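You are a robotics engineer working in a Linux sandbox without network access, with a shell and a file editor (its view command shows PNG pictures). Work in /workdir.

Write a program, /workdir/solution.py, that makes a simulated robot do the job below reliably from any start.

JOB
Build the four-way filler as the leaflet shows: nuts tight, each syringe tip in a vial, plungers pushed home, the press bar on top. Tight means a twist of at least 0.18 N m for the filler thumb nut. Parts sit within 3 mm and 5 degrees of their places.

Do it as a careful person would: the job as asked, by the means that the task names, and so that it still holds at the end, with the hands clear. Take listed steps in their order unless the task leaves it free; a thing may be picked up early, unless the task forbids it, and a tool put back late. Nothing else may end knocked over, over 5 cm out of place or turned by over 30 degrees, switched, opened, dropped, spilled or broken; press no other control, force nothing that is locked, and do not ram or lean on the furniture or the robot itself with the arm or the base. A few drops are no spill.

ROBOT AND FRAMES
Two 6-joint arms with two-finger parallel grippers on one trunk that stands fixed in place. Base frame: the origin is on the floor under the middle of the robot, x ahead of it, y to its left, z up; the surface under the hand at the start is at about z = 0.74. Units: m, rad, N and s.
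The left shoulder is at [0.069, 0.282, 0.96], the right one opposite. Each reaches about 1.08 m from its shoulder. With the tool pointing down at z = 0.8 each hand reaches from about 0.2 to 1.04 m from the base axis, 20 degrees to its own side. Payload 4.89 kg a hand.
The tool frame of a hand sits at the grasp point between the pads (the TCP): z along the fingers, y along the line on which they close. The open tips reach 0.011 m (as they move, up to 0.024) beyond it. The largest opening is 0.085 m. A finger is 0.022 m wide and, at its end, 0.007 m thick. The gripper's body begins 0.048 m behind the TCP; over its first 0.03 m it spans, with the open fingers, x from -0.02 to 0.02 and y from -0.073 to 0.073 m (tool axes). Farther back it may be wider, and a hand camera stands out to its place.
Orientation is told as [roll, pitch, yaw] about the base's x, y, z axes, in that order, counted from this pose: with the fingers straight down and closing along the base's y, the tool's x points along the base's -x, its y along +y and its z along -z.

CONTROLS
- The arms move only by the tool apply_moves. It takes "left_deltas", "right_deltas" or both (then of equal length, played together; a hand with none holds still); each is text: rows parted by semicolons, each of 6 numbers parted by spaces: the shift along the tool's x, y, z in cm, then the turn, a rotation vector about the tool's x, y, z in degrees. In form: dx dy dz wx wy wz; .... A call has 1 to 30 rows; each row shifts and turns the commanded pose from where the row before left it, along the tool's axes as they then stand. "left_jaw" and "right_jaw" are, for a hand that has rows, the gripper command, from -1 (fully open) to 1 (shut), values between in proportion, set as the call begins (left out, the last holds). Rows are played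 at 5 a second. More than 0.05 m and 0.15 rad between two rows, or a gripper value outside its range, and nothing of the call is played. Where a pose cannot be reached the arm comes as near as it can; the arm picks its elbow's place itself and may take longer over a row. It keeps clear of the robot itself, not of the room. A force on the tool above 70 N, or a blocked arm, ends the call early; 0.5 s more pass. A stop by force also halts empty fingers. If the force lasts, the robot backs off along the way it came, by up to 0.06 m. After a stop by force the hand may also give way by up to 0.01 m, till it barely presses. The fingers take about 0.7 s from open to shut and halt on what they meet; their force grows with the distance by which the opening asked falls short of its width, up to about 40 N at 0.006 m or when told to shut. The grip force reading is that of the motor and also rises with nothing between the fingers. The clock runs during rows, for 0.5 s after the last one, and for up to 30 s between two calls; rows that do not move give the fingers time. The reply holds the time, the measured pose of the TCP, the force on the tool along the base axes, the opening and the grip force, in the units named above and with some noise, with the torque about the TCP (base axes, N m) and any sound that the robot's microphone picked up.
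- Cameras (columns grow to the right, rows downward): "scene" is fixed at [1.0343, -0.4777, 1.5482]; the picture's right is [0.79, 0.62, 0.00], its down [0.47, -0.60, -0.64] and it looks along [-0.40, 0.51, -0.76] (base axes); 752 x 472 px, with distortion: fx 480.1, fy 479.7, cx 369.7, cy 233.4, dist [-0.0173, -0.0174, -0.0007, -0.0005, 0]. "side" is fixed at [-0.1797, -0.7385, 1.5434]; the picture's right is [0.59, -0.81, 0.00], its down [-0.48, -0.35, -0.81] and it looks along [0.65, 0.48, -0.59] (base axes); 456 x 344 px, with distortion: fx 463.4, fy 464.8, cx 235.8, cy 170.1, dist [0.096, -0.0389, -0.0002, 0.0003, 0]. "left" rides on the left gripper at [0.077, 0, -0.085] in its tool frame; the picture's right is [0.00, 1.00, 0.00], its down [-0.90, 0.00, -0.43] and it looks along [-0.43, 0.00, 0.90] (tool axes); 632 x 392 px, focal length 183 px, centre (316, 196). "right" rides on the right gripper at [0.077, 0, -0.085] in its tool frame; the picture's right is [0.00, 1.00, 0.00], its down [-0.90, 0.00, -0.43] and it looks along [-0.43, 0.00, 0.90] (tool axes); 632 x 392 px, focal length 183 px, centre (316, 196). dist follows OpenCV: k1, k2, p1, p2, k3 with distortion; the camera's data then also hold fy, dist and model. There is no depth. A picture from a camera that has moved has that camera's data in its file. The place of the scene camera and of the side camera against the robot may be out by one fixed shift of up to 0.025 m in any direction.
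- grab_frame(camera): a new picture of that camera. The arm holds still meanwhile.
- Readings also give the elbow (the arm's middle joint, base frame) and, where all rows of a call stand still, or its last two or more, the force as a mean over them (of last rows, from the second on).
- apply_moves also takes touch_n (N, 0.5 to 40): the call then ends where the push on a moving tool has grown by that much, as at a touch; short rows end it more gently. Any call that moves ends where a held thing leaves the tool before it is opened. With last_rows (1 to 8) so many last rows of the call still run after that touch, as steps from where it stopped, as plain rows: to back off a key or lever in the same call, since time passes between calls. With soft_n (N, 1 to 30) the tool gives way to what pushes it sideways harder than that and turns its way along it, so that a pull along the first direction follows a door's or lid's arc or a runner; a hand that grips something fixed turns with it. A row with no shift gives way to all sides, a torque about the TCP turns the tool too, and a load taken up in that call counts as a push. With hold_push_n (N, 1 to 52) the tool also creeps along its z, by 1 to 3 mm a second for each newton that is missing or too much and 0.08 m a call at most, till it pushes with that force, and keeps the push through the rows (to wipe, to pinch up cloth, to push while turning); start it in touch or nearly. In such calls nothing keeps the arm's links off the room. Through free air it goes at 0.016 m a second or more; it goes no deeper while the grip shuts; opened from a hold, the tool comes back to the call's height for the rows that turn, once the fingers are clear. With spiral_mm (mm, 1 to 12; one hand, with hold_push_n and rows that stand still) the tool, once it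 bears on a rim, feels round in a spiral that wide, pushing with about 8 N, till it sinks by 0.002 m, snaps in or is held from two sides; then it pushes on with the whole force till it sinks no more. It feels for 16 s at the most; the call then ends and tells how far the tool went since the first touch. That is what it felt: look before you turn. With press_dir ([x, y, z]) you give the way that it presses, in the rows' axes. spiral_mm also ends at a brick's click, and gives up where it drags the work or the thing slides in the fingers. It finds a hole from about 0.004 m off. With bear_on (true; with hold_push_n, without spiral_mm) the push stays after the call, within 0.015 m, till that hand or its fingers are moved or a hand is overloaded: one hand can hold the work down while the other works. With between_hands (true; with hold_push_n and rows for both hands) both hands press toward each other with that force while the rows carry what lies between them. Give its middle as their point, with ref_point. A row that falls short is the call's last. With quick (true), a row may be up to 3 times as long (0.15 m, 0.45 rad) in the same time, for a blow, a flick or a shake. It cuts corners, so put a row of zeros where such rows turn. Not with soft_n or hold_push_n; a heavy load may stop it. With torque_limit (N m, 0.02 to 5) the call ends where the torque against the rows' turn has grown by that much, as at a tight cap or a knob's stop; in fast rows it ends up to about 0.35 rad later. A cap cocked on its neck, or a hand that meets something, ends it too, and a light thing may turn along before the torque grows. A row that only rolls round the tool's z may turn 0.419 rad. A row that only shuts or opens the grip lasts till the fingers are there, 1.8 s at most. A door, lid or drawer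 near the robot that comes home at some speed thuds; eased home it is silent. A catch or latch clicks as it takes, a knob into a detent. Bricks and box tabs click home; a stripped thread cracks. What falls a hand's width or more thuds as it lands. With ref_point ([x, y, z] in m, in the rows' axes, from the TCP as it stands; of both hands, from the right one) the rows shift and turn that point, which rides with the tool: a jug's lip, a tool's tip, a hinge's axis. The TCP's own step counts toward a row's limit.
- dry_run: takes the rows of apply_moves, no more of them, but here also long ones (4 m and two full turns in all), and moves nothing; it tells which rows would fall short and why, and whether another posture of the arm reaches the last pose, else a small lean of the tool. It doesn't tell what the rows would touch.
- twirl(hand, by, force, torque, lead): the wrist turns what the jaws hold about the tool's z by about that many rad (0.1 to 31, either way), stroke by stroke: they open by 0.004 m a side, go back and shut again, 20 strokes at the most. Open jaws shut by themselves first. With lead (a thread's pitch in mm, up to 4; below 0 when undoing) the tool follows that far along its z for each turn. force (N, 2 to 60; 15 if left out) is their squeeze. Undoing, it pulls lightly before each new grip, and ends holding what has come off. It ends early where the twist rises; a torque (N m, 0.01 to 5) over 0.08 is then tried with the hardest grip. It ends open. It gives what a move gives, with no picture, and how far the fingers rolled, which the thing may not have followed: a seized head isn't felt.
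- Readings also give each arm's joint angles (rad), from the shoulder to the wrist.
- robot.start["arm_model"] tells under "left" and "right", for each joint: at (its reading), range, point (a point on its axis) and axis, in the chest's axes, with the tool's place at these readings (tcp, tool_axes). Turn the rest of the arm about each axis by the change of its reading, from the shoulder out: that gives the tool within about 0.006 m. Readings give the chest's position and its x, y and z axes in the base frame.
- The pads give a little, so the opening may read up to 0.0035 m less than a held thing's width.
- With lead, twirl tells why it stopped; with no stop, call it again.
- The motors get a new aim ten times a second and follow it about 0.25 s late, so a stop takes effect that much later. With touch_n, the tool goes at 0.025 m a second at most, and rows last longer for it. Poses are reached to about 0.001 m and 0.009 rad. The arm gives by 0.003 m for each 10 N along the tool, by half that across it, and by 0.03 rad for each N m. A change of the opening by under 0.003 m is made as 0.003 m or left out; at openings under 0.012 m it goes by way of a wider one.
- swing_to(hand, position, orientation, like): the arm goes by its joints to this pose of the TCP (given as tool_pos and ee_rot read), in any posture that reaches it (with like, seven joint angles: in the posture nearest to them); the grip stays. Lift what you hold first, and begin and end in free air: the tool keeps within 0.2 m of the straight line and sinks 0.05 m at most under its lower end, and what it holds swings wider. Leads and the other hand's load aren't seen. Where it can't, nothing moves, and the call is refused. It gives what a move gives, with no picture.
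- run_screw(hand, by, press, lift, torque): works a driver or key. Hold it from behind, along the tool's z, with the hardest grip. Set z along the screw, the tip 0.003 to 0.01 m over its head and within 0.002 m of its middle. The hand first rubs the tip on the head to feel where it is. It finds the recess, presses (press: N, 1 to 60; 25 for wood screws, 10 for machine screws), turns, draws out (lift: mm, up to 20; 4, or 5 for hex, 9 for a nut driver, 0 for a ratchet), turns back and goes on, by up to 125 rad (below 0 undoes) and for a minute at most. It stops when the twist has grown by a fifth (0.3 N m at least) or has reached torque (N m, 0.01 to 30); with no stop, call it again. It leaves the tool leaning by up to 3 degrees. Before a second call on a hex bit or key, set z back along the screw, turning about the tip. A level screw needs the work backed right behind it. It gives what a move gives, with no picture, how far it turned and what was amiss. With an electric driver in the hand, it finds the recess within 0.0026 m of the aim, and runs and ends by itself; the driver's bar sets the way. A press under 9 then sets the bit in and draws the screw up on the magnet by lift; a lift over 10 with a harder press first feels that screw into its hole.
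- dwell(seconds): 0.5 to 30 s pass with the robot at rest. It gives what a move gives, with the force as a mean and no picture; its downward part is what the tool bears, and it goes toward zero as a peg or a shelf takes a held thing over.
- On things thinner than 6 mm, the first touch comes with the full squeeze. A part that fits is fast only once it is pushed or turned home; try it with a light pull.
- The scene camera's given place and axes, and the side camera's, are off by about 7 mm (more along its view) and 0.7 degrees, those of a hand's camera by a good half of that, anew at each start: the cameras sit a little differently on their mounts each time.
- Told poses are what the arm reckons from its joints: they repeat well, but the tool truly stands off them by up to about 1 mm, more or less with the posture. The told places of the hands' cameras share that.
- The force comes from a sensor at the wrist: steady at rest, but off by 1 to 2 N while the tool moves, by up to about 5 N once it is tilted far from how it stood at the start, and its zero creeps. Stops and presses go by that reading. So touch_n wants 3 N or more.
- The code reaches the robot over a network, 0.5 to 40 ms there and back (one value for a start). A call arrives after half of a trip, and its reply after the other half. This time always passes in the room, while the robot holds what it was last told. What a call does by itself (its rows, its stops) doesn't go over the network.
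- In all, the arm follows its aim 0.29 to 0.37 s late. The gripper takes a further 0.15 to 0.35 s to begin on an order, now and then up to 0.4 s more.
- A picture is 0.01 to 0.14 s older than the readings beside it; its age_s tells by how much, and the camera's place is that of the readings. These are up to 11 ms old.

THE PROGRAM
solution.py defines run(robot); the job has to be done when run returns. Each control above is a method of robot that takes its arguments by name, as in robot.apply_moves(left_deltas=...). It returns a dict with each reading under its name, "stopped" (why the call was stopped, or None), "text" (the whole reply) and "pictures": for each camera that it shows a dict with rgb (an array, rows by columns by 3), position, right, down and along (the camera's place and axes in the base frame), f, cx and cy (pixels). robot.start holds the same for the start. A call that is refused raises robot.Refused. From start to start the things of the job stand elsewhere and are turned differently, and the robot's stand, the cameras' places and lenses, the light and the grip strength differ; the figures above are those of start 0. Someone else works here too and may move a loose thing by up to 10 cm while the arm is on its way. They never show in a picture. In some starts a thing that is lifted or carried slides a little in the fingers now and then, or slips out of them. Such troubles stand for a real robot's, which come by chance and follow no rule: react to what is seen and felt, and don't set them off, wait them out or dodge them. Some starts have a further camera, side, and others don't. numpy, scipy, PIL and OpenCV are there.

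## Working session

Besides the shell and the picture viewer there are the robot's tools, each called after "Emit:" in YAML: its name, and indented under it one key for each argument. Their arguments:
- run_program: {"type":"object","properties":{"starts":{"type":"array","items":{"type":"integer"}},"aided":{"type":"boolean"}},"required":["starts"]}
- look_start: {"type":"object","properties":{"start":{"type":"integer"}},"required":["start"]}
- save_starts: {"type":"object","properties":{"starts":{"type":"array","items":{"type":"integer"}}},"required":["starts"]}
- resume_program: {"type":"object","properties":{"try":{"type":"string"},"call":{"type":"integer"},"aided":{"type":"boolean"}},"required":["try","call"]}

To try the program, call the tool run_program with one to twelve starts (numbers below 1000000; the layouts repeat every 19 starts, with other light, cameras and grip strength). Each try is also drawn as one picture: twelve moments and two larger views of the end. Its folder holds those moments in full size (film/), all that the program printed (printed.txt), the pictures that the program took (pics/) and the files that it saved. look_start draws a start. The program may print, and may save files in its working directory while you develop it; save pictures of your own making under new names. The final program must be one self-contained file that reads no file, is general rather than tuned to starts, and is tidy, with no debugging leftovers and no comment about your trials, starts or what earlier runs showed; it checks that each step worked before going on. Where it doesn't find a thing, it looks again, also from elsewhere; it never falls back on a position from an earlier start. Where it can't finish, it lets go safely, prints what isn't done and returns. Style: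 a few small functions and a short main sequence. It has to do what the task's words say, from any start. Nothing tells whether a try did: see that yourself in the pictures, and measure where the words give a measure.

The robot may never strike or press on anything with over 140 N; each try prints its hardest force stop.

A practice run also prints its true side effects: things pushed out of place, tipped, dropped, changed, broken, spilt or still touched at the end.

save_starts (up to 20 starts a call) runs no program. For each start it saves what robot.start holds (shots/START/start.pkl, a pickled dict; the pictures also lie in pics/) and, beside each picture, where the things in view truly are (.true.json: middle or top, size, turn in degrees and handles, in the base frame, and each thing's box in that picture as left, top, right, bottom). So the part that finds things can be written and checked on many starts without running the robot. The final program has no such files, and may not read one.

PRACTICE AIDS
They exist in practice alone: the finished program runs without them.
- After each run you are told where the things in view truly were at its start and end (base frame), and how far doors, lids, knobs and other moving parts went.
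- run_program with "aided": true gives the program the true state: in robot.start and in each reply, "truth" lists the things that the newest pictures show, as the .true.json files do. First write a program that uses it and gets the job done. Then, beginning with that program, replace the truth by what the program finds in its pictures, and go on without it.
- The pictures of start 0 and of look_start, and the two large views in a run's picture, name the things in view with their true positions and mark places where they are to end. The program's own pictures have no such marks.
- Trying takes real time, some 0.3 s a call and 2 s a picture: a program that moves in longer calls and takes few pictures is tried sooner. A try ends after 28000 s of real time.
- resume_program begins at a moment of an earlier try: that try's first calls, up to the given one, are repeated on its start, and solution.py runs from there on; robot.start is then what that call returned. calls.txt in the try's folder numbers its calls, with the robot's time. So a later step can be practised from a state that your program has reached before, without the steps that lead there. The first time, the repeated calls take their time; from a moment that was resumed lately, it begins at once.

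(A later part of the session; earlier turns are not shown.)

View /workdir/tmp/sc12.png

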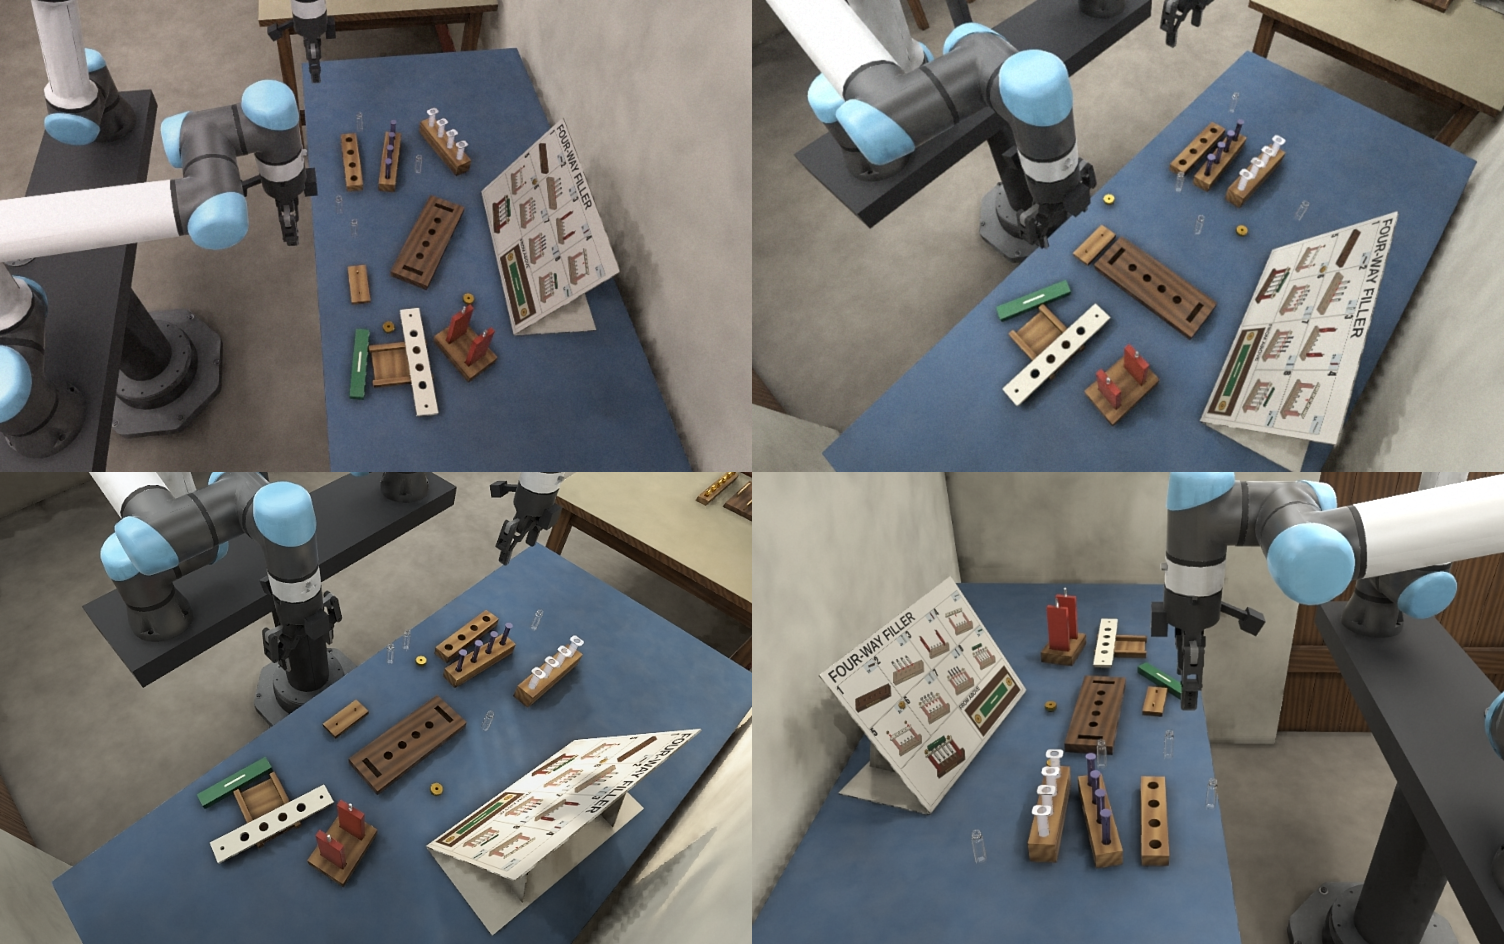

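View /workdir/tmp/sc16.png

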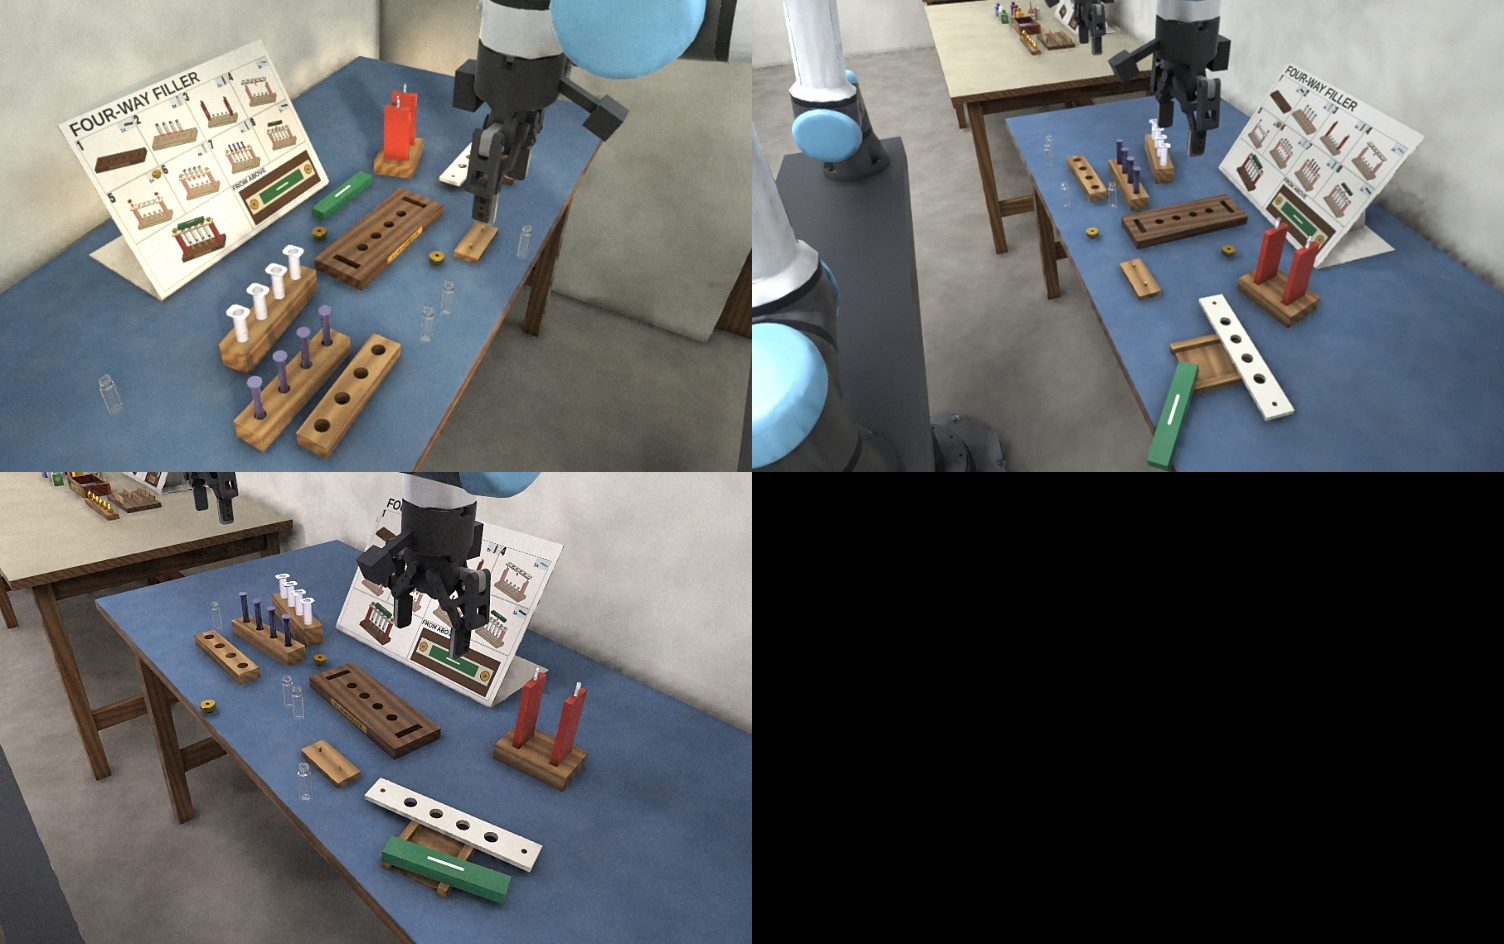

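```bash
cd /workdir; cat > tmp/lib0.py <<'E'
import numpy as np, cv2, pickle
from scipy.spatial.transform import Rotation as Rot
R0=np.diag([-1.,1,-1])
def rpy(r,p,y): return Rot.from_euler('xyz',[r,p,y],degrees=True).as_matrix()@R0
class B:
    def __init__(s,robot): s.r=robot; s.last=robot.start; s.log=[]
    def pose(s,h): return np.array(s.last[h+'_tool_pos']), Rot.from_euler('xyz',s.last[h+'_ee_rot']).as_matrix()@R0
    def rows(s,p0,Ra,p1,Rb,step=0.04,astep=0.14,nmin=1):
        w=Rot.from_matrix(Ra.T@Rb).as_rotvec()
        n=int(max(nmin,np.ceil(np.linalg.norm(p1-p0)/step),np.ceil(np.linalg.norm(w)/astep)))
        out=[];R=Ra
        for i in range(n):
            out.append(np.r_[R.T@(p1-p0)/n*100,np.degrees(w/n)]); R=R@Rot.from_rotvec(w/n).as_matrix()
        return out
    def call(s,name,**k):
        o=getattr(s.r,name)(**k)
        if 'left_tool_pos' in o or 'right_tool_pos' in o: s.last={**s.last,**o}
        return o
    def play(s,h,rows,jaw=None,**k):
        for i in range(0,len(rows),30):
            a={h+'_deltas':';'.join(' '.join('%.4f'%v for v in r) for r in rows[i:i+30])}
            if jaw is not None: a[h+'_jaw']=jaw
            o=s.call('apply_moves',**a,**k)
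            if o['stopped']: break
        return o
    def go(s,h,p,R=None,jaw=None,step=0.04,pad=0,**k):
        p0,Ra=s.pose(h)
        if R is None: R=Ra
        o=s.play(h,s.rows(p0,Ra,np.array(p,float),R,step)+[np.zeros(6)]*pad,jaw,**k)
        q,Rq=s.pose(h)
        print('go',h,np.round(p,4),'err mm',np.round((q-p)*1000,1),'deg',np.round(np.degrees(Rot.from_matrix(Rq@R.T).as_rotvec()),2),'F',o[h+'_ft_force'],'M',o[h+'_moment'],'gap',o[h+'_finger_gap'],o[h+'_grasp_force'],'t',o['t'],o['stopped'])
        return o
    def jaw(s,h,j,n=5):
        o=s.play(h,[np.zeros(6)]*n,j); print('jaw',h,j,'gap',o[h+'_finger_gap'],o[h+'_grasp_force'],'F',o[h+'_ft_force'],'t',o['t']); return o
    def pic(s,c):
        o=s.call('grab_frame',camera=c); s.log.append(o); return o
    def save(s): pickle.dump(s.log,open('log.pkl','wb'))
E
cat tmp/lib0.py > solution.py; cat >> solution.py <<'E'
def run(robot):
    b=B(robot)
    print(robot.start.keys())
    o=b.go('left',[0.5,0.45,1.05],rpy(0,0,0)); print(o['text'], o.keys(), o['pictures'].keys())
    b.go('right',[0.70,-0.05,1.05],rpy(0,0,0))
    o=b.pic('right'); print(o['text'],o.keys())
    for y in (-0.14,-0.03,0.08):
        b.go('right',[0.80,y,1.06],rpy(0,0,0))
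        b.go('right',[0.80,y,1.06],rpy(0,0,180 if False else 0))
        b.go('right',[0.90,y,1.06],rpy(0,-25,0))
        b.pic('right')
        b.go('right',[0.90,y,0.96],rpy(0,-45,0))
        b.pic('right')
        b.go('right',[0.80,y,1.06],rpy(0,0,0))
    b.go('right',[0.732,-0.034,0.95],rpy(0,0,0))
    b.go('right',[0.732,-0.034,0.82],rpy(0,0,0)); b.pic('right')
    for j in (-0.5,0,0.3,0.5,0.7,0.8,0.9,1,-1):
        b.jaw('right',j); 
        if j in (0,0.5,1): b.pic('right')
    b.go('right',[0.732,-0.034,0.95],rpy(0,0,0))
    b.go('right',[0.81,-0.30,0.95],rpy(0,0,0)); b.pic('right')
    b.go('right',[0.60,-0.32,0.95],rpy(0,0,0))
    b.go('right',[0.60,-0.32,0.83],rpy(0,0,0)); b.pic('right')
    b.go('right',[0.60,-0.32,1.0],rpy(0,0,0))
    b.go('left',[0.76,0.32,1.0],rpy(0,0,0))
    b.go('left',[0.78,0.32,0.87],rpy(0,0,0)); b.pic('left')
    b.go('left',[0.68,0.25,0.87],rpy(0,0,0)); b.pic('left')
    b.go('left',[0.62,0.05,0.87],rpy(0,0,0)); b.pic('left')
    b.go('left',[0.62,0.05,1.0],rpy(0,0,0))
    b.save()
E
```

```text
(no output)
```

Emit:
run_program:
  starts: [0]
  aided: true

```text
start 0: the program ran to its end; ended at 65 s after 54 calls; force stops 0; side effects: none; picture: runs/002_start0/film.png
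truly, at the start (base frame, m): filler base middle [0.732, -0.034, 0.751], turned -92.0 degrees; filler upright middle [0.821, -0.266, 0.824], turned -102.0 degrees; filler upright middle [0.808, -0.328, 0.824], turned -102.0 degrees; syringe plate middle [0.603, -0.317, 0.76], turned -117.0 degrees; glass vial middle [0.65, 0.05, 0.773], turned 19.0 degrees; syringe barrel middle [0.764, 0.396, 0.789], turned -93.0 degrees; glass vial middle [0.58, 0.094, 0.773], turned -97.0 degrees; syringe barrel middle [0.762, 0.348, 0.789], turned -93.0 degrees; glass vial middle [0.912, 0.291, 0.773], turned -24.0 degrees; syringe barrel middle [0.759, 0.3, 0.789], turned -93.0 degrees; glass vial middle [0.954, 0.222, 0.773], turned 180.0 degrees; syringe barrel middle [0.756, 0.252, 0.789], turned -93.0 degrees; press bar middle [0.502, -0.324, 0.764], turned 42.0 degrees; filler thumb nut middle [0.503, 0.037, 0.748], turned 176.0 degrees; filler thumb nut middle [0.609, -0.016, 0.748], turned 121.0 degrees; filler plunger middle [0.661, 0.317, 0.791], turned -95.0 degrees
truly, at the end (base frame, m): filler base middle [0.732, -0.034, 0.751], turned -92.0 degrees; filler upright middle [0.821, -0.266, 0.824], turned -102.0 degrees; filler upright middle [0.808, -0.328, 0.824], turned -102.0 degrees; syringe plate middle [0.603, -0.317, 0.76], turned -117.0 degrees; glass vial middle [0.65, 0.05, 0.773], turned 19.0 degrees; syringe barrel middle [0.764, 0.396, 0.789], turned -93.0 degrees; glass vial middle [0.58, 0.094, 0.773], turned -97.0 degrees; syringe barrel middle [0.762, 0.348, 0.789], turned -93.0 degrees; glass vial middle [0.912, 0.291, 0.773], turned -24.0 degrees; syringe barrel middle [0.759, 0.3, 0.789], turned -93.0 degrees; glass vial middle [0.954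, 0.222, 0.773], turned 180.0 degrees; syringe barrel middle [0.756, 0.252, 0.789], turned -93.0 degrees; press bar middle [0.502, -0.324, 0.764], turned 42.0 degrees; filler thumb nut middle [0.503, 0.037, 0.748], turned 176.0 degrees; filler thumb nut middle [0.609, -0.016, 0.748], turned 121.0 degrees; filler plunger middle [0.661, 0.317, 0.791], turned -95.0 degrees
 -0.01] gap 0.0852 0.0 t 20.1 None
go right [0.9  0.08 0.96] err mm [0.1 0.7 0.2] deg [-0.    0.31  0.17] F [-0.6, 1.0, -1.0] M [-0.14, -0.22, -0.06] gap 0.0852 0.0 t 21.8 None
go right [0.8  0.08 1.06] err mm [ 24.1  -0.5 -26.8] deg [  0.19 -11.69   0.19] F [0.5, 0.7, 0.3] M [-0.1, 0.08, -0.01] gap 0.0852 0.0 t 23.5 None
go right [ 0.732 -0.034  0.95 ] err mm [-0.7  0.3  0.9] deg [ 0.29 -0.11  0.11] F [0.1, 0.6, 0.6] M [-0.07, 0.02, 0.01] gap 0.0852 0.0 t 25.3 None
go right [ 0.732 -0.034  0.82 ] err mm [ 0.  -1.1  0. ] deg [-0.17  0.12 -0.4 ] F [0.5, 0.4, 0.5] M [-0.05, 0.06, 0.02] gap 0.0852 0.1 t 26.8 None
jaw right -0.5 gap 0.0644 0.1 F [0.1, 0.4, 0.7] t 28.8
jaw right 0 gap 0.042 0.1 F [0.5, 0.4, 0.3] t 30.9
jaw right 0.3 gap 0.03 0.1 F [0.2, 0.2, 0.5] t 33.0
jaw right 0.5 gap 0.0212 0.1 F [0.4, 0.2, 0.4] t 35.0
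jaw right 0.7 gap 0.0132 0.1 F [0.2, 0.5, 0.5] t 37.1
jaw right 0.8 gap 0.0084 0.1 F [0.3, 0.4, 0.6] t 39.2
jaw right 0.9 gap 0.0032 0.0 F [0.1, 0.4, 0.5] t 41.6
jaw right 1 gap 0.0 32.4 F [0.2, 0.3, 0.5] t 43.3
jaw right -1 gap 0.0852 0.1 F [0.4, 0.3, 0.6] t 46.0
go right [ 0.732 -0.034  0.95 ] err mm [-0.4  0.  -0.1] deg [-0.23  0.11  0.  ] F [-0.1, 0.7, 0.5] M [-0.09, -0.01, -0.01] gap 0.0852 0.1 t 47.5 None
go right [ 0.81 -0.3   0.95] err mm [1.2 1.  0.1] deg [ 0.23 -0.23  0.12] F [0.7, 0.9, -0.1] M [-0.11, 0.11, 0.0] gap 0.0852 0.2 t 49.8 None
go right [ 0.6  -0.32  0.95] err mm [ 0.6 -0.6  0.2] deg [ 0.   -0.11  0.11] F [0.9, 0.0, -0.3] M [-0.01, 0.13, -0.01] gap 0.0852 0.0 t 51.7 None
go right [ 0.6  -0.32  0.83] err mm [-0.5 -0.7  0. ] deg [-0.17  0.11  0.11] F [0.6, 0.0, 0.6] M [0.01, 0.07, 0.01] gap 0.0852 0.1 t 53.2 None
go right [ 0.6  -0.32  1.  ] err mm [-0.2  0.2  0.3] deg [-0.17 -0.    0.11] F [0.9, -0.2, -0.1] M [0.03, 0.13, -0.02] gap 0.0852 0.0 t 54.9 None
go left [0.76 0.32 1.  ] err mm [-0.8  0.8  0.1] deg [0. 0. 0.] F [-0.6, 0.3, -0.2] M [-0.03, -0.07, 0.01] gap 0.0852 0.0 t 58.0 None
go left [0.78 0.32 0.87] err mm [ 1.1 -0.8  0.1] deg [0. 0. 0.] F [-0.7, 0.4, 0.0] M [-0.04, -0.08, 0.02] gap 0.0852 0.1 t 60.4 None
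go left [0.68 0.25 0.87] err mm [-0.6  0.1  0. ] deg [ 0.11 -0.11  0.  ] F [-0.3, -0.4, -0.1] M [0.07, -0.03, 0.0] gap 0.0852 0.1 t 61.9 None
go left [0.62 0.05 0.87] err mm [ 0.4 -0.4  0.4] deg [0.11 0.   0.  ] F [-0.5, 0.0, -0.4] M [-0.01, -0.05, 0.0] gap 0.0852 0.1 t 63.8 None
go left [0.62 0.05 1.  ] err mm [0.2 0.9 0.5] deg [0. 0. 0.] F [-0.6, -0.7, -1.1] M [0.1, -0.06, -0.01] gap 0.0852 0.0 t 65.2 None
```

```bash
cd /workdir; ls runs/002_start0 runs/002_start0/pics runs/002_start0/film; head -c 3500 runs/002_start0/printed.txt; head -20 runs/002_start0/calls.txt | cut -c1-250
```

```text
runs/002_start0:
calls.txt
film
film.png
log.pkl
pics
printed.txt
solution.py

runs/002_start0/film:
00_0s.png
01_6s.png
02_12s.png
03_17s.png
04_24s.png
05_29s.png
06_35s.png
07_42s.png
08_47s.png
09_53s.png
10_60s.png
11_65s.png

runs/002_start0/pics:
000_left.json
000_left.png
000_right.json
000_right.png
000_scene.json
000_scene.png
000_side.json
000_side.png
003_right.json
003_right.png
008_right.json
008_right.png
010_right.json
010_right.png
016_right.json
016_right.png
018_right.json
018_right.png
024_right.json
024_right.png
026_right.json
026_right.png
031_right.json
031_right.png
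035_right.json
035_right.png
039_right.json
039_right.png
045_right.json
045_right.png
050_right.json
050_right.png
054_right.json
054_right.png
059_left.json
059_left.png
061_left.json
061_left.png
063_left.json
063_left.png
dict_keys(['stopped', 'text', 't', 'left_tool_pos', 'left_ee_rot', 'left_ft_force', 'left_moment', 'left_finger_gap', 'left_grasp_force', 'left_joint angles', 'left_elbow', 'right_tool_pos', 'right_ee_rot', 'right_ft_force', 'right_moment', 'right_finger_gap', 'right_grasp_force', 'right_joint angles', 'right_elbow', 'chest position', 'chest axes', 'truth', 'pictures', 'arm_model'])
go left [0.5  0.45 1.05] err mm [-0.6 -0.4 -0.1] deg [-0.23  0.    0.  ] F [-1.1, 0.2, -0.1] M [0.0, -0.17, 0.02] gap 0.0852 0.1 t 1.5 None
t: 1.5
left_tool_pos: [0.4994, 0.4496, 1.0499]
left_ee_rot: [-0.004, 0.0, 0.0]
left_ft_force: [-1.1, 0.2, -0.1]
left_moment: [0.0, -0.17, 0.02]
left_finger_gap: 0.0852
left_grasp_force: 0.1
left_joint angles: [-0.379, -0.147, 0.0, 1.946, 1.798, 1.567, -0.377]
left_elbow: [0.005, 0.391, 1.3801]
right_tool_pos: [0.629, -0.2507, 1.0061]
right_ee_rot: [0.0, 0.002, 0.0]
right_ft_force: [-0.5, 0.2, 0.3]
right_moment: [-0.03, -0.07, 0.0]
right_finger_gap: 0.0852
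right_grasp_force: 0.0
right_joint angles: [0.061, 0.253, 0.0, 1.637, 1.888, 1.571, 0.061]
right_elbow: [0.166, -0.4061, 1.3709]
left joints allow a turn about the tool's z of: [2.618, -3.316]
chest position: [-0.0001, 0.0001, 0.9599]
chest axes: [[1.0, 0.0001, 0.0], [-0.0001, 1.0, -0.0001], [0.0, 0.0001, 1.0]] dict_keys(['stopped', 'text', 't', 'left_tool_pos', 'left_ee_rot', 'left_ft_force', 'left_moment', 'left_finger_gap', 'left_grasp_force', 'left_joint angles', 'left_elbow', 'right_tool_pos', 'right_ee_rot', 'right_ft_force', 'right_moment', 'right_finger_gap', 'right_grasp_force', 'right_joint angles', 'right_elbow', "left joints allow a turn about the tool's z of", 'chest position', 'chest axes', 'truth', 'pictures']) dict_keys([])
go right [ 0.7  -0.05  1.05] err mm [-0.3  0.8 -0.3] deg [-0.17  0.11  0.  ] F [0.2, -0.6, 0.5] M [0.09, 0.02, -0.02] gap 0.0852 0.1 t 3.4 None
taken dict_keys(['stopped', 'text', 'taken', 'truth', 'pictures'])
go right [ 0.8  -0.14  1.06] err mm [ 0.2 -0.3 -0.7] deg [-0.    0.17  0.11] F [0.5, 0.1, 0.1] M [-0.02, 0.05, -0.01] gap 0.0852 0.1 t 4.9 None
go right [ 0.8  -0.14  1.06] err mm [-0.1 -0.7  1. ] deg [ 0.29 -0.17  0.  ] F [-0.2, 0.8, 0.3] M [-0.11, -0.03, -0.02] gap 0.0852 0.0 t 5.7 None
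go right [ 0.9  -0.14  1.06] err mm [-0.2  0.1  0.1] deg [-0.1   0.19  0.07] F [-0.4, 0.7, 0.0] M [-0.13, -0.08, -0.02] gap 0.0852 0.0 t 7.2 None
go right [ 0.9  -0.14  0.96] err mm [0.6 0.1 0.3] deg [ 0.08 -0.49  0.2 ] F [-0.5, 0.9, -0.5] M [-0.15, -0.14, -0.05] gap 0.0852 0.1 t 8.5 None
go right [ 0.8  -0.14  1.06] err mm [ 0.3  1.4 -0.5] deg [-0.11  0.   -0.17] F [1.0, 1.1, 0.4] M [-0.14, 0.16, 0.0] gap 0.0852 0.1 t 10.4 None
go right [ 0.8  -0.03  1.06] err mm [ 0.7 -0.5  0.3] deg [-0.17  0.11 -0.17] F [-0.2, 0.6, 0.4] M [-0.08, -0.04, 0.01] gap 0.0852 0.1 t 11.6 None
go right [ 0.8  -0.03  1.06] err mm [ 0.   0.2 -0.2] deg [-0.11  0.11 -0.17] F [0.1, -0.2, 0.1] M [0.04, -0.01, 0.0] gap 0.0852 0.1 t 12.5 None
go right [ 0.9  -0.03  1.06] err mm [-0.6 -0.2  0.7] deg [ 0.26 -0.04  0.24] F [0.7, 0.4, 0.1] M [-0.07, 0.07, 0.0] gap 0.0852 0.1 t 14.0 None
go right [ 0.9  -0.03  0.96] err mm [0.6 0.5 0.4] deg [ 0.08  0.02 -0.09] F [0.2, 0.9, -0.2] M [-0.14, -0.05, -0.04] gap 0.0852 0.1 t 15.2 None
go right [ 0.8  -0.03  1.06] err mm [-0.5  0.2 -1.2] deg [ 0.11 -0.11 -0.11] F [0.3, 0.2, -0.3] M [-0.02, 0.06, 0.0] gap 0.0852 0.0 t 17.1 None
go right [0.8  0.08 1.06] err mm [ -0.8 -72.9  -0.9] deg [ 0.11 -0.11  0.  ] F [0.1, -0.4, 0.6] M [0.07, 0.0,1 1.5 s apply_moves
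2 3.4 s apply_moves
3 3.4 s grab_frame
4 4.9 s apply_moves
5 5.7 s apply_moves
6 7.2 s apply_moves
7 7.2 s grab_frame
8 8.5 s apply_moves
9 8.5 s grab_frame
10 10.4 s apply_moves
11 11.6 s apply_moves
12 12.5 s apply_moves
13 14.0 s apply_moves
14 14.0 s grab_frame
15 15.2 s apply_moves
16 15.2 s grab_frame
17 17.1 s apply_moves
18 18.2 s apply_moves
19 19.0 s apply_moves
20 20.1 s apply_moves
```

```bash
cd /workdir; cat > tmp/m.py <<'E'
import sys,cv2,numpy as np
# montage: m.py out cols scale [crop x0,y0,x1,y1 or -] files...
out,cols,sc,crop=sys.argv[1],int(sys.argv[2]),float(sys.argv[3]),sys.argv[4]
ims=[]
for f in sys.argv[5:]:
    im=cv2.imread(f)
    if crop!='-':
        c=[int(v) for v in crop.split(',')]; im=im[c[1]:c[3],c[0]:c[2]]
    im=cv2.resize(im,None,fx=sc,fy=sc,interpolation=cv2.INTER_CUBIC if sc>=1 else cv2.INTER_AREA)
    cv2.putText(im,'/'.join(f.split('/')[-3:]).replace('pics/','').replace('.png',''),(3,12),0,0.45,(0,255,255),1)
    ims.append(im)
h=max(i.shape[0] for i in ims);w=max(i.shape[1] for i in ims)
ims=[np.pad(i,((0,h-i.shape[0]),(0,w-i.shape[1]),(0,0))) for i in ims]
while len(ims)%cols: ims.append(ims[0]*0)
cv2.imwrite(out,np.vstack([np.hstack(ims[i:i+cols]) for i in range(0,len(ims),cols)]))
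E
P=runs/002_start0/pics; python3 - <<'E'
import cv2,numpy as np
P='/workdir/runs/002_start0/pics/'
ims=[cv2.imread(P+f'{n:03d}_right.png')[::-1,::-1] for n in (8,10,16,18,24,26)]
cv2.imwrite('/workdir/tmp/a.png',np.vstack([np.hstack(ims[i:i+2]) for i in (0,2,4)]))
E
```

```text
(no output)
```

View /workdir/tmp/a.png

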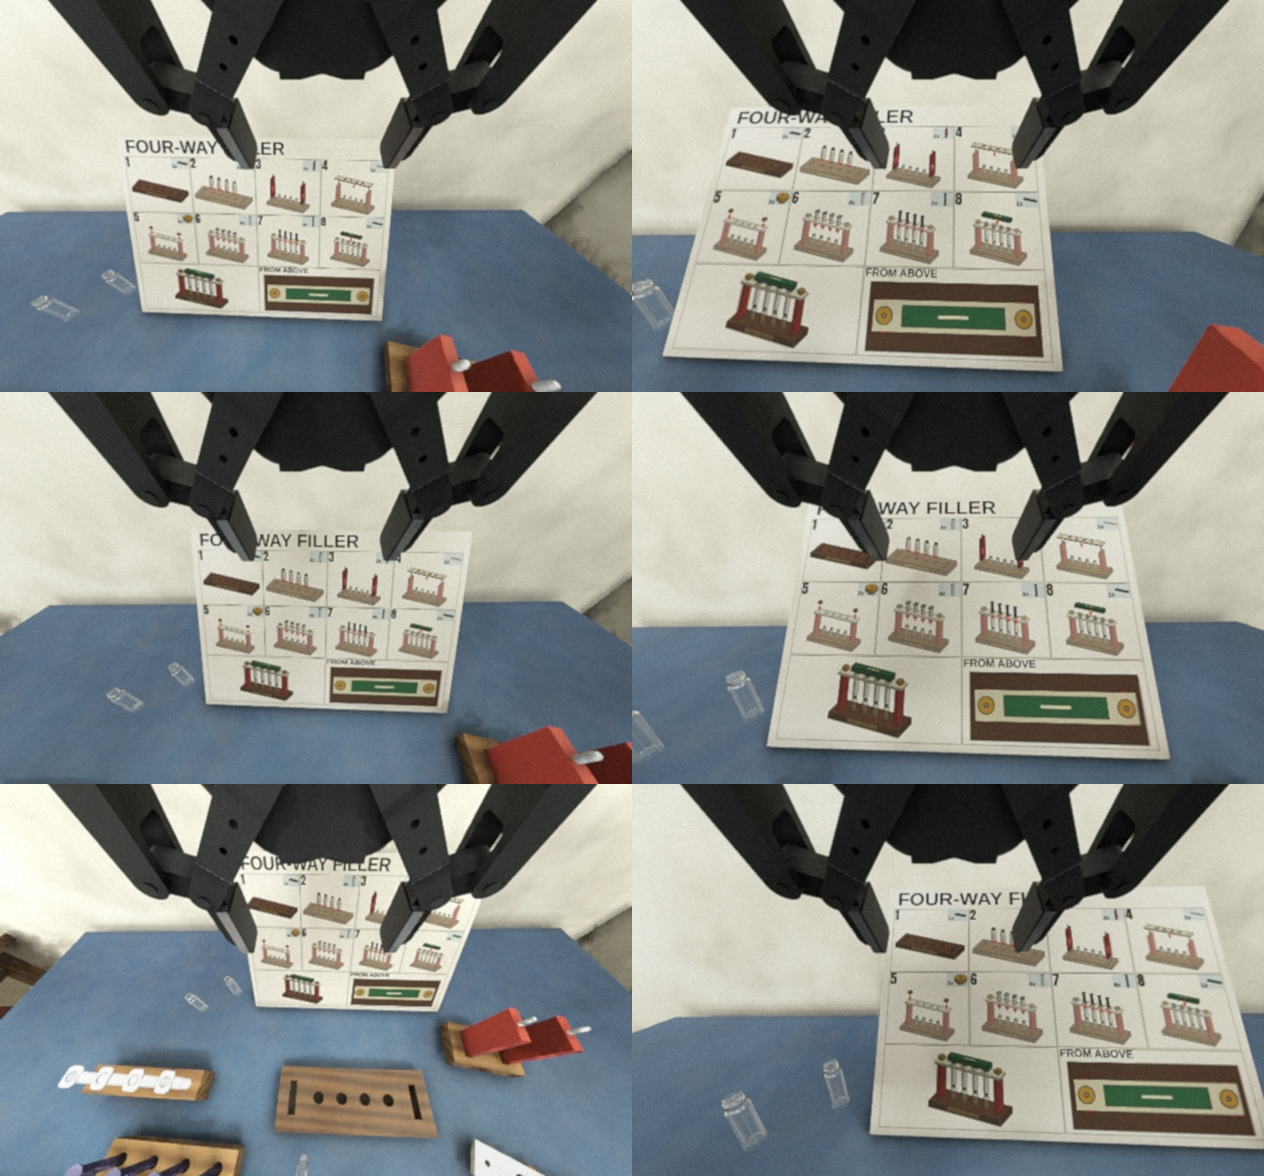

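```bash
cd /workdir; P=runs/002_start0/pics; python3 - <<'E'
import cv2,numpy as np
P='/workdir/runs/002_start0/pics/'
im=cv2.imread(P+'010_right.png')[::-1,::-1][100:380,30:440]
cv2.imwrite('/workdir/tmp/a.png',cv2.resize(im,None,fx=3.5,fy=3.5,interpolation=cv2.INTER_CUBIC))
E
python3 tmp/m.py tmp/b.png 2 1.3 - $P/031_right.png $P/039_right.png $P/050_right.png $P/054_right.png $P/059_left.png $P/061_left.png $P/063_left.png $P/045_right.png; sed -n 20,45p runs/002_start0/printed.txt | cut -c1-150 | tail -12
```

```text
go right [ 0.8  -0.03  1.06] err mm [-0.5  0.2 -1.2] deg [ 0.11 -0.11 -0.11] F [0.3, 0.2, -0.3] M [-0.02, 0.06, 0.0] gap 0.0852 0.0 t 17.1 None
go right [0.8  0.08 1.06] err mm [ -0.8 -72.9  -0.9] deg [ 0.11 -0.11  0.  ] F [0.1, -0.4, 0.6] M [0.07, 0.0, 0.0] gap 0.0852 0.1 t 18.2 None
go right [0.8  0.08 1.06] err mm [ -2.4 -68.5  -1.3] deg [ 0.17 -0.23  0.  ] F [0.3, -0.2, 0.4] M [0.03, 0.03, 0.0] gap 0.0852 0.0 t 19.0 None
go right [0.9  0.08 1.06] err mm [-78.3 -53.1  -1.6] deg [ 0.24 18.18 -0.05] F [-0.6, -0.2, -0.7] M [0.03, -0.12, -0.01] gap 0.0852 0.0 t 20.1 None
go right [0.9  0.08 0.96] err mm [0.1 0.7 0.2] deg [-0.    0.31  0.17] F [-0.6, 1.0, -1.0] M [-0.14, -0.22, -0.06] gap 0.0852 0.0 t 21.8 None
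go right [0.8  0.08 1.06] err mm [ 24.1  -0.5 -26.8] deg [  0.19 -11.69   0.19] F [0.5, 0.7, 0.3] M [-0.1, 0.08, -0.01] gap 0.0852 0.0 t 23.5 None
go right [ 0.732 -0.034  0.95 ] err mm [-0.7  0.3  0.9] deg [ 0.29 -0.11  0.11] F [0.1, 0.6, 0.6] M [-0.07, 0.02, 0.01] gap 0.0852 0.0 t 25.3 None
go right [ 0.732 -0.034  0.82 ] err mm [ 0.  -1.1  0. ] deg [-0.17  0.12 -0.4 ] F [0.5, 0.4, 0.5] M [-0.05, 0.06, 0.02] gap 0.0852 0.1 t 26.8 None
jaw right -0.5 gap 0.0644 0.1 F [0.1, 0.4, 0.7] t 28.8
jaw right 0 gap 0.042 0.1 F [0.5, 0.4, 0.3] t 30.9
jaw right 0.3 gap 0.03 0.1 F [0.2, 0.2, 0.5] t 33.0
jaw right 0.5 gap 0.0212 0.1 F [0.4, 0.2, 0.4] t 35.0
```

View /workdir/tmp/a.png

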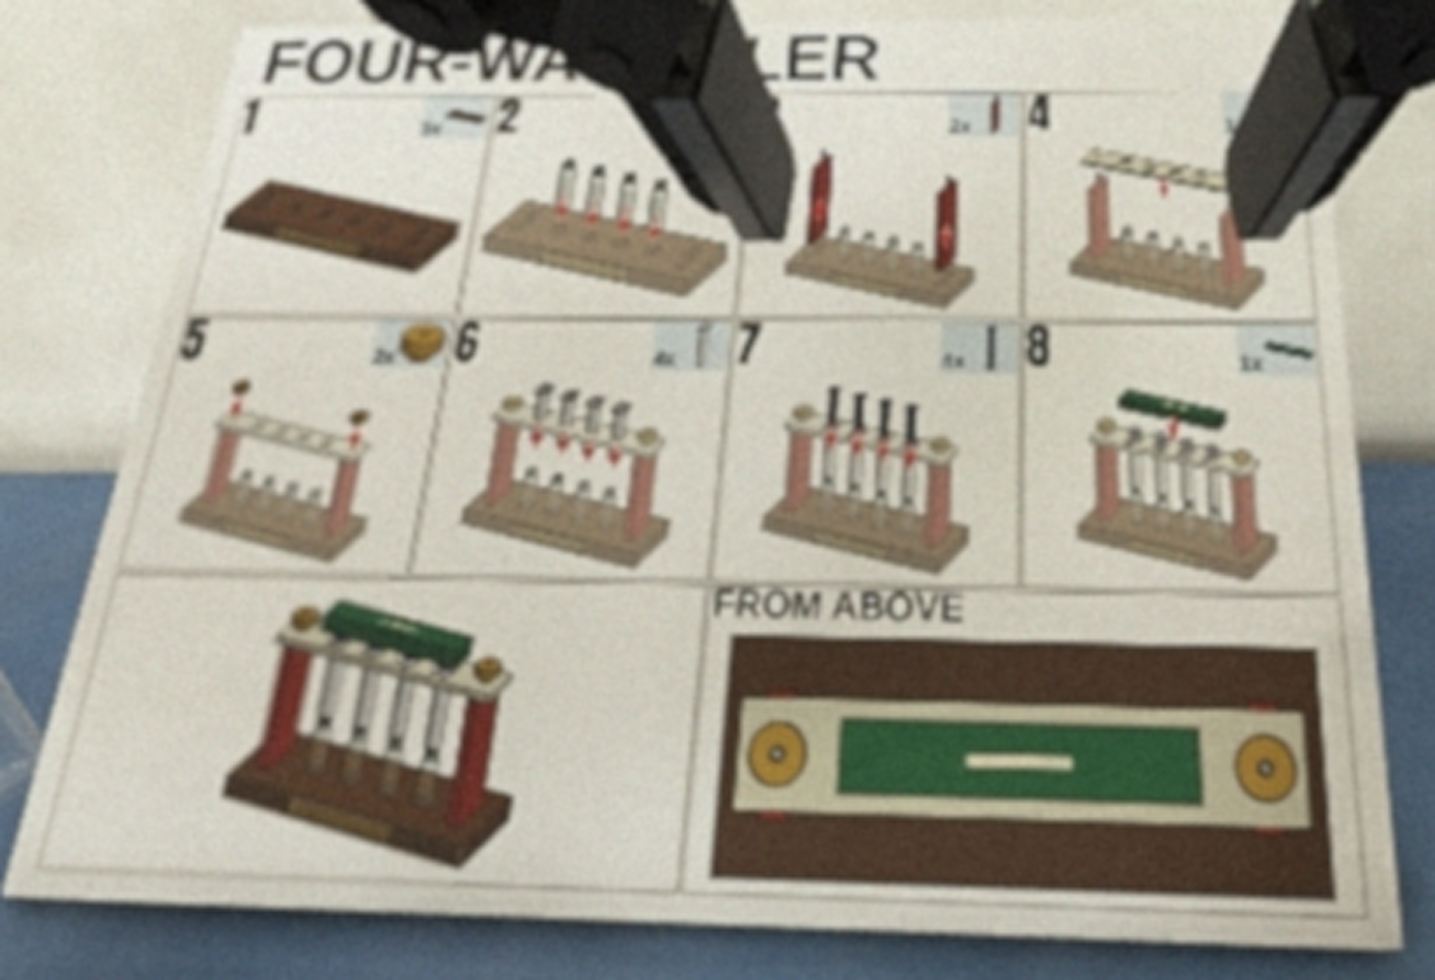

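View /workdir/tmp/b.png

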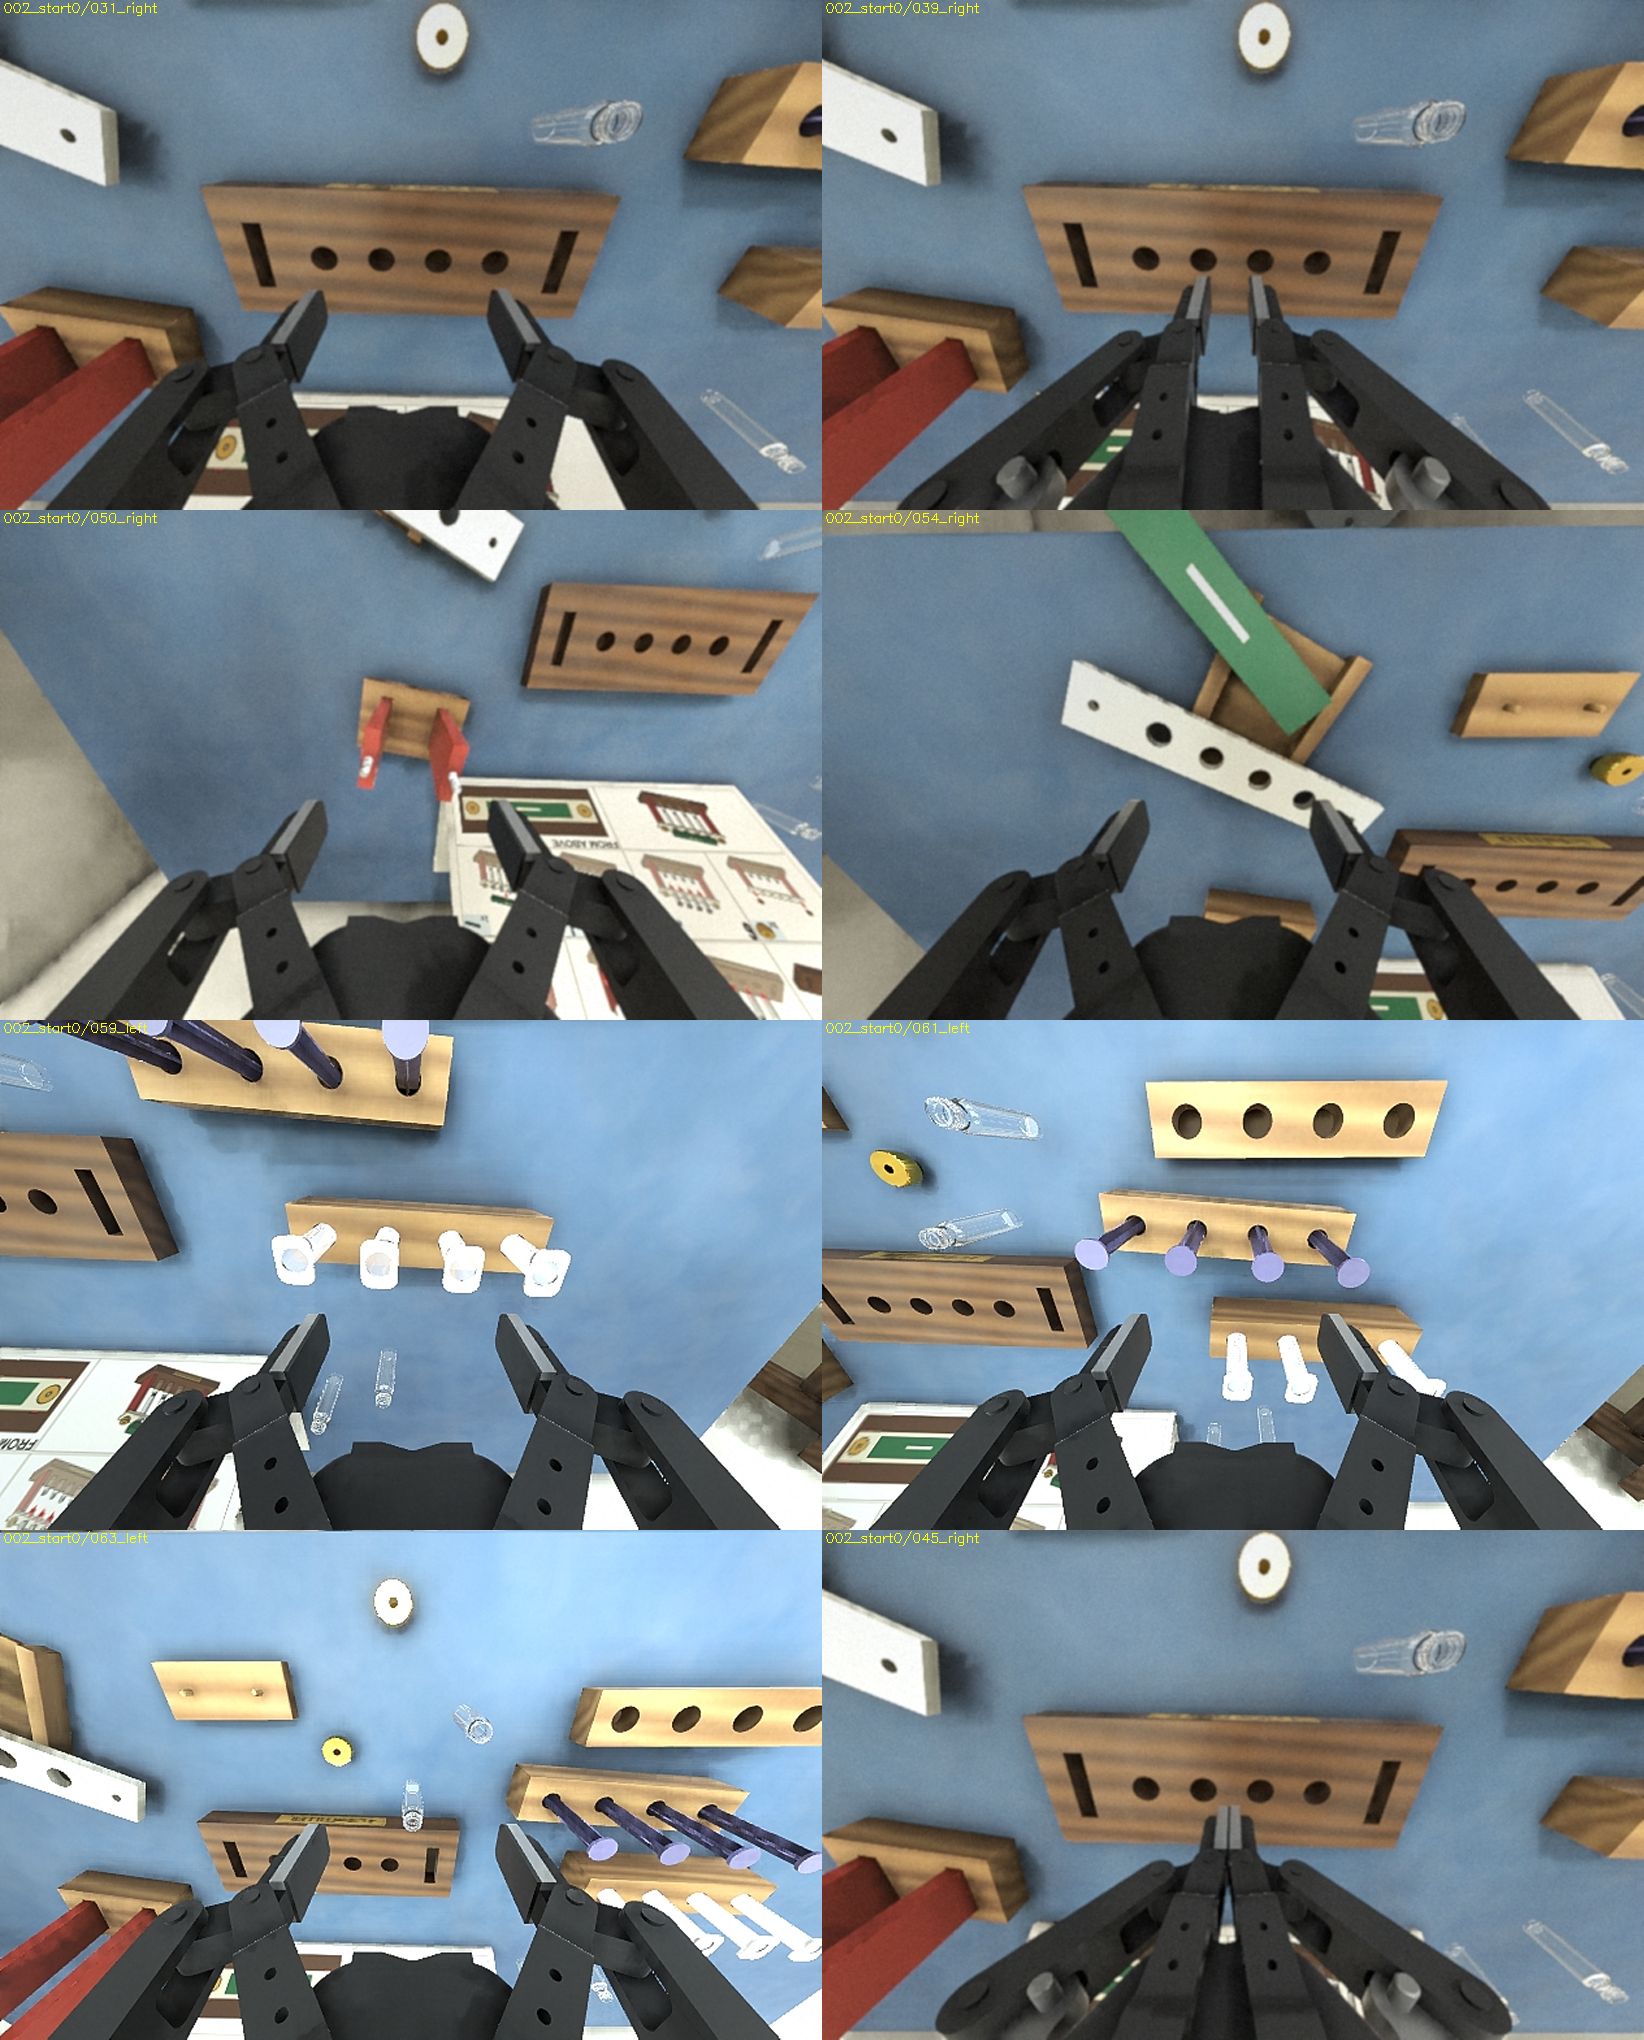

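```bash
cd /workdir; cat tmp/lib0.py > solution.py; cat >> solution.py <<'E'
def run(robot):
    b=B(robot)
    b.go('left',[0.45,0.45,1.05],rpy(0,0,0))
    b.go('right',[0.70,-0.05,0.95],rpy(0,0,0))
    def show(tag,o): print(tag,o['right_tool_pos'],o['right_ee_rot'],o['right_ft_force'],o['t'])
    for i in range(3): show('dwell',b.call('dwell',seconds=0.5))
    for i in range(4): show('zero',b.play('right',[np.zeros(6)]))
    for i in range(6): show('y+0.2mm',b.play('right',[np.array([0,0.02,0,0,0,0])]))
    for i in range(6): show('y+1mm',b.play('right',[np.array([0,0.1,0,0,0,0])]))
    for i in range(6): show('y+-10mm',b.play('right',[np.array([0,(-1)**i,0,0,0,0])]))
    for i in range(6): show('y+-10mm pad',b.play('right',[np.array([0,(-1)**i,0,0,0,0])]+[np.zeros(6)]*3))
    for i in range(4): show('z+-30mm',b.play('right',[np.array([0,0,(-1)**i,0,0,0])]*3))
    for i in range(2): show('dwell',b.call('dwell',seconds=0.5))
    o=robot.dry_run(right_deltas='-40 0 0 0 0 0'); print(o['text'],o.keys())
    o=robot.dry_run(right_deltas='-4 0 0 0 0 0'); print(o['text'],o)
    for h,yaws in (('right',(0,60,120,170,60,-60,-120)),('left',(0,60,120,0,-60,-120,-170))):
        b.go(h,[0.70,-0.03,0.95],rpy(0,0,0))
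        for y in yaws:
            z=0.83 if abs(y)<70 else 0.88
            b.go(h,[0.732,-0.034,0.88],rpy(0,0,y))
            b.go(h,[0.732,-0.034,z],rpy(0,0,y),pad=1); b.pic(h)
            b.go(h,[0.732,-0.034,0.88],rpy(0,0,y))
        b.go(h,[0.70,-0.034,0.95],rpy(0,0,yaws[-1]/2))
        b.go(h,[0.70,-0.034,0.95],rpy(0,0,0),pad=1); b.pic(h)
        b.go(h,[0.70,-0.034,0.88],rpy(0,-25,0),pad=1); b.pic(h)
        b.go(h,[0.72,-0.034,0.85],rpy(0,20,0),pad=1); b.pic(h)
        b.go(h,[0.70,-0.034,1.0],rpy(0,0,0))
        if h=='right':
            b.go(h,[0.72,-0.30,0.98],rpy(0,-30,0))
            b.go(h,[0.76,-0.295,0.91],rpy(0,-45,-12),pad=1); b.pic(h)
            b.go(h,[0.76,-0.295,0.98],rpy(0,-20,-12),pad=1)
            b.go(h,[0.82,-0.30,0.94],rpy(0,0,-12),pad=1); b.pic(h)
            b.go(h,[0.82,-0.30,0.98],rpy(0,0,-12),pad=1)
            b.go(h,[0.81,-0.33,0.96],rpy(0,-30,78),pad=1); b.pic(h)
            b.go(h,[0.63,-0.32,0.96],rpy(0,0,0),pad=1)
            b.go(h,[0.63,-0.32,0.85],rpy(0,0,-27),pad=1); b.pic(h)
            b.go(h,[0.63,-0.32,0.96],rpy(0,0,0),pad=1)
            b.go(h,[0.45,-0.45,1.05],rpy(0,0,0))
    b.save()
E
```

```text
(no output)
```

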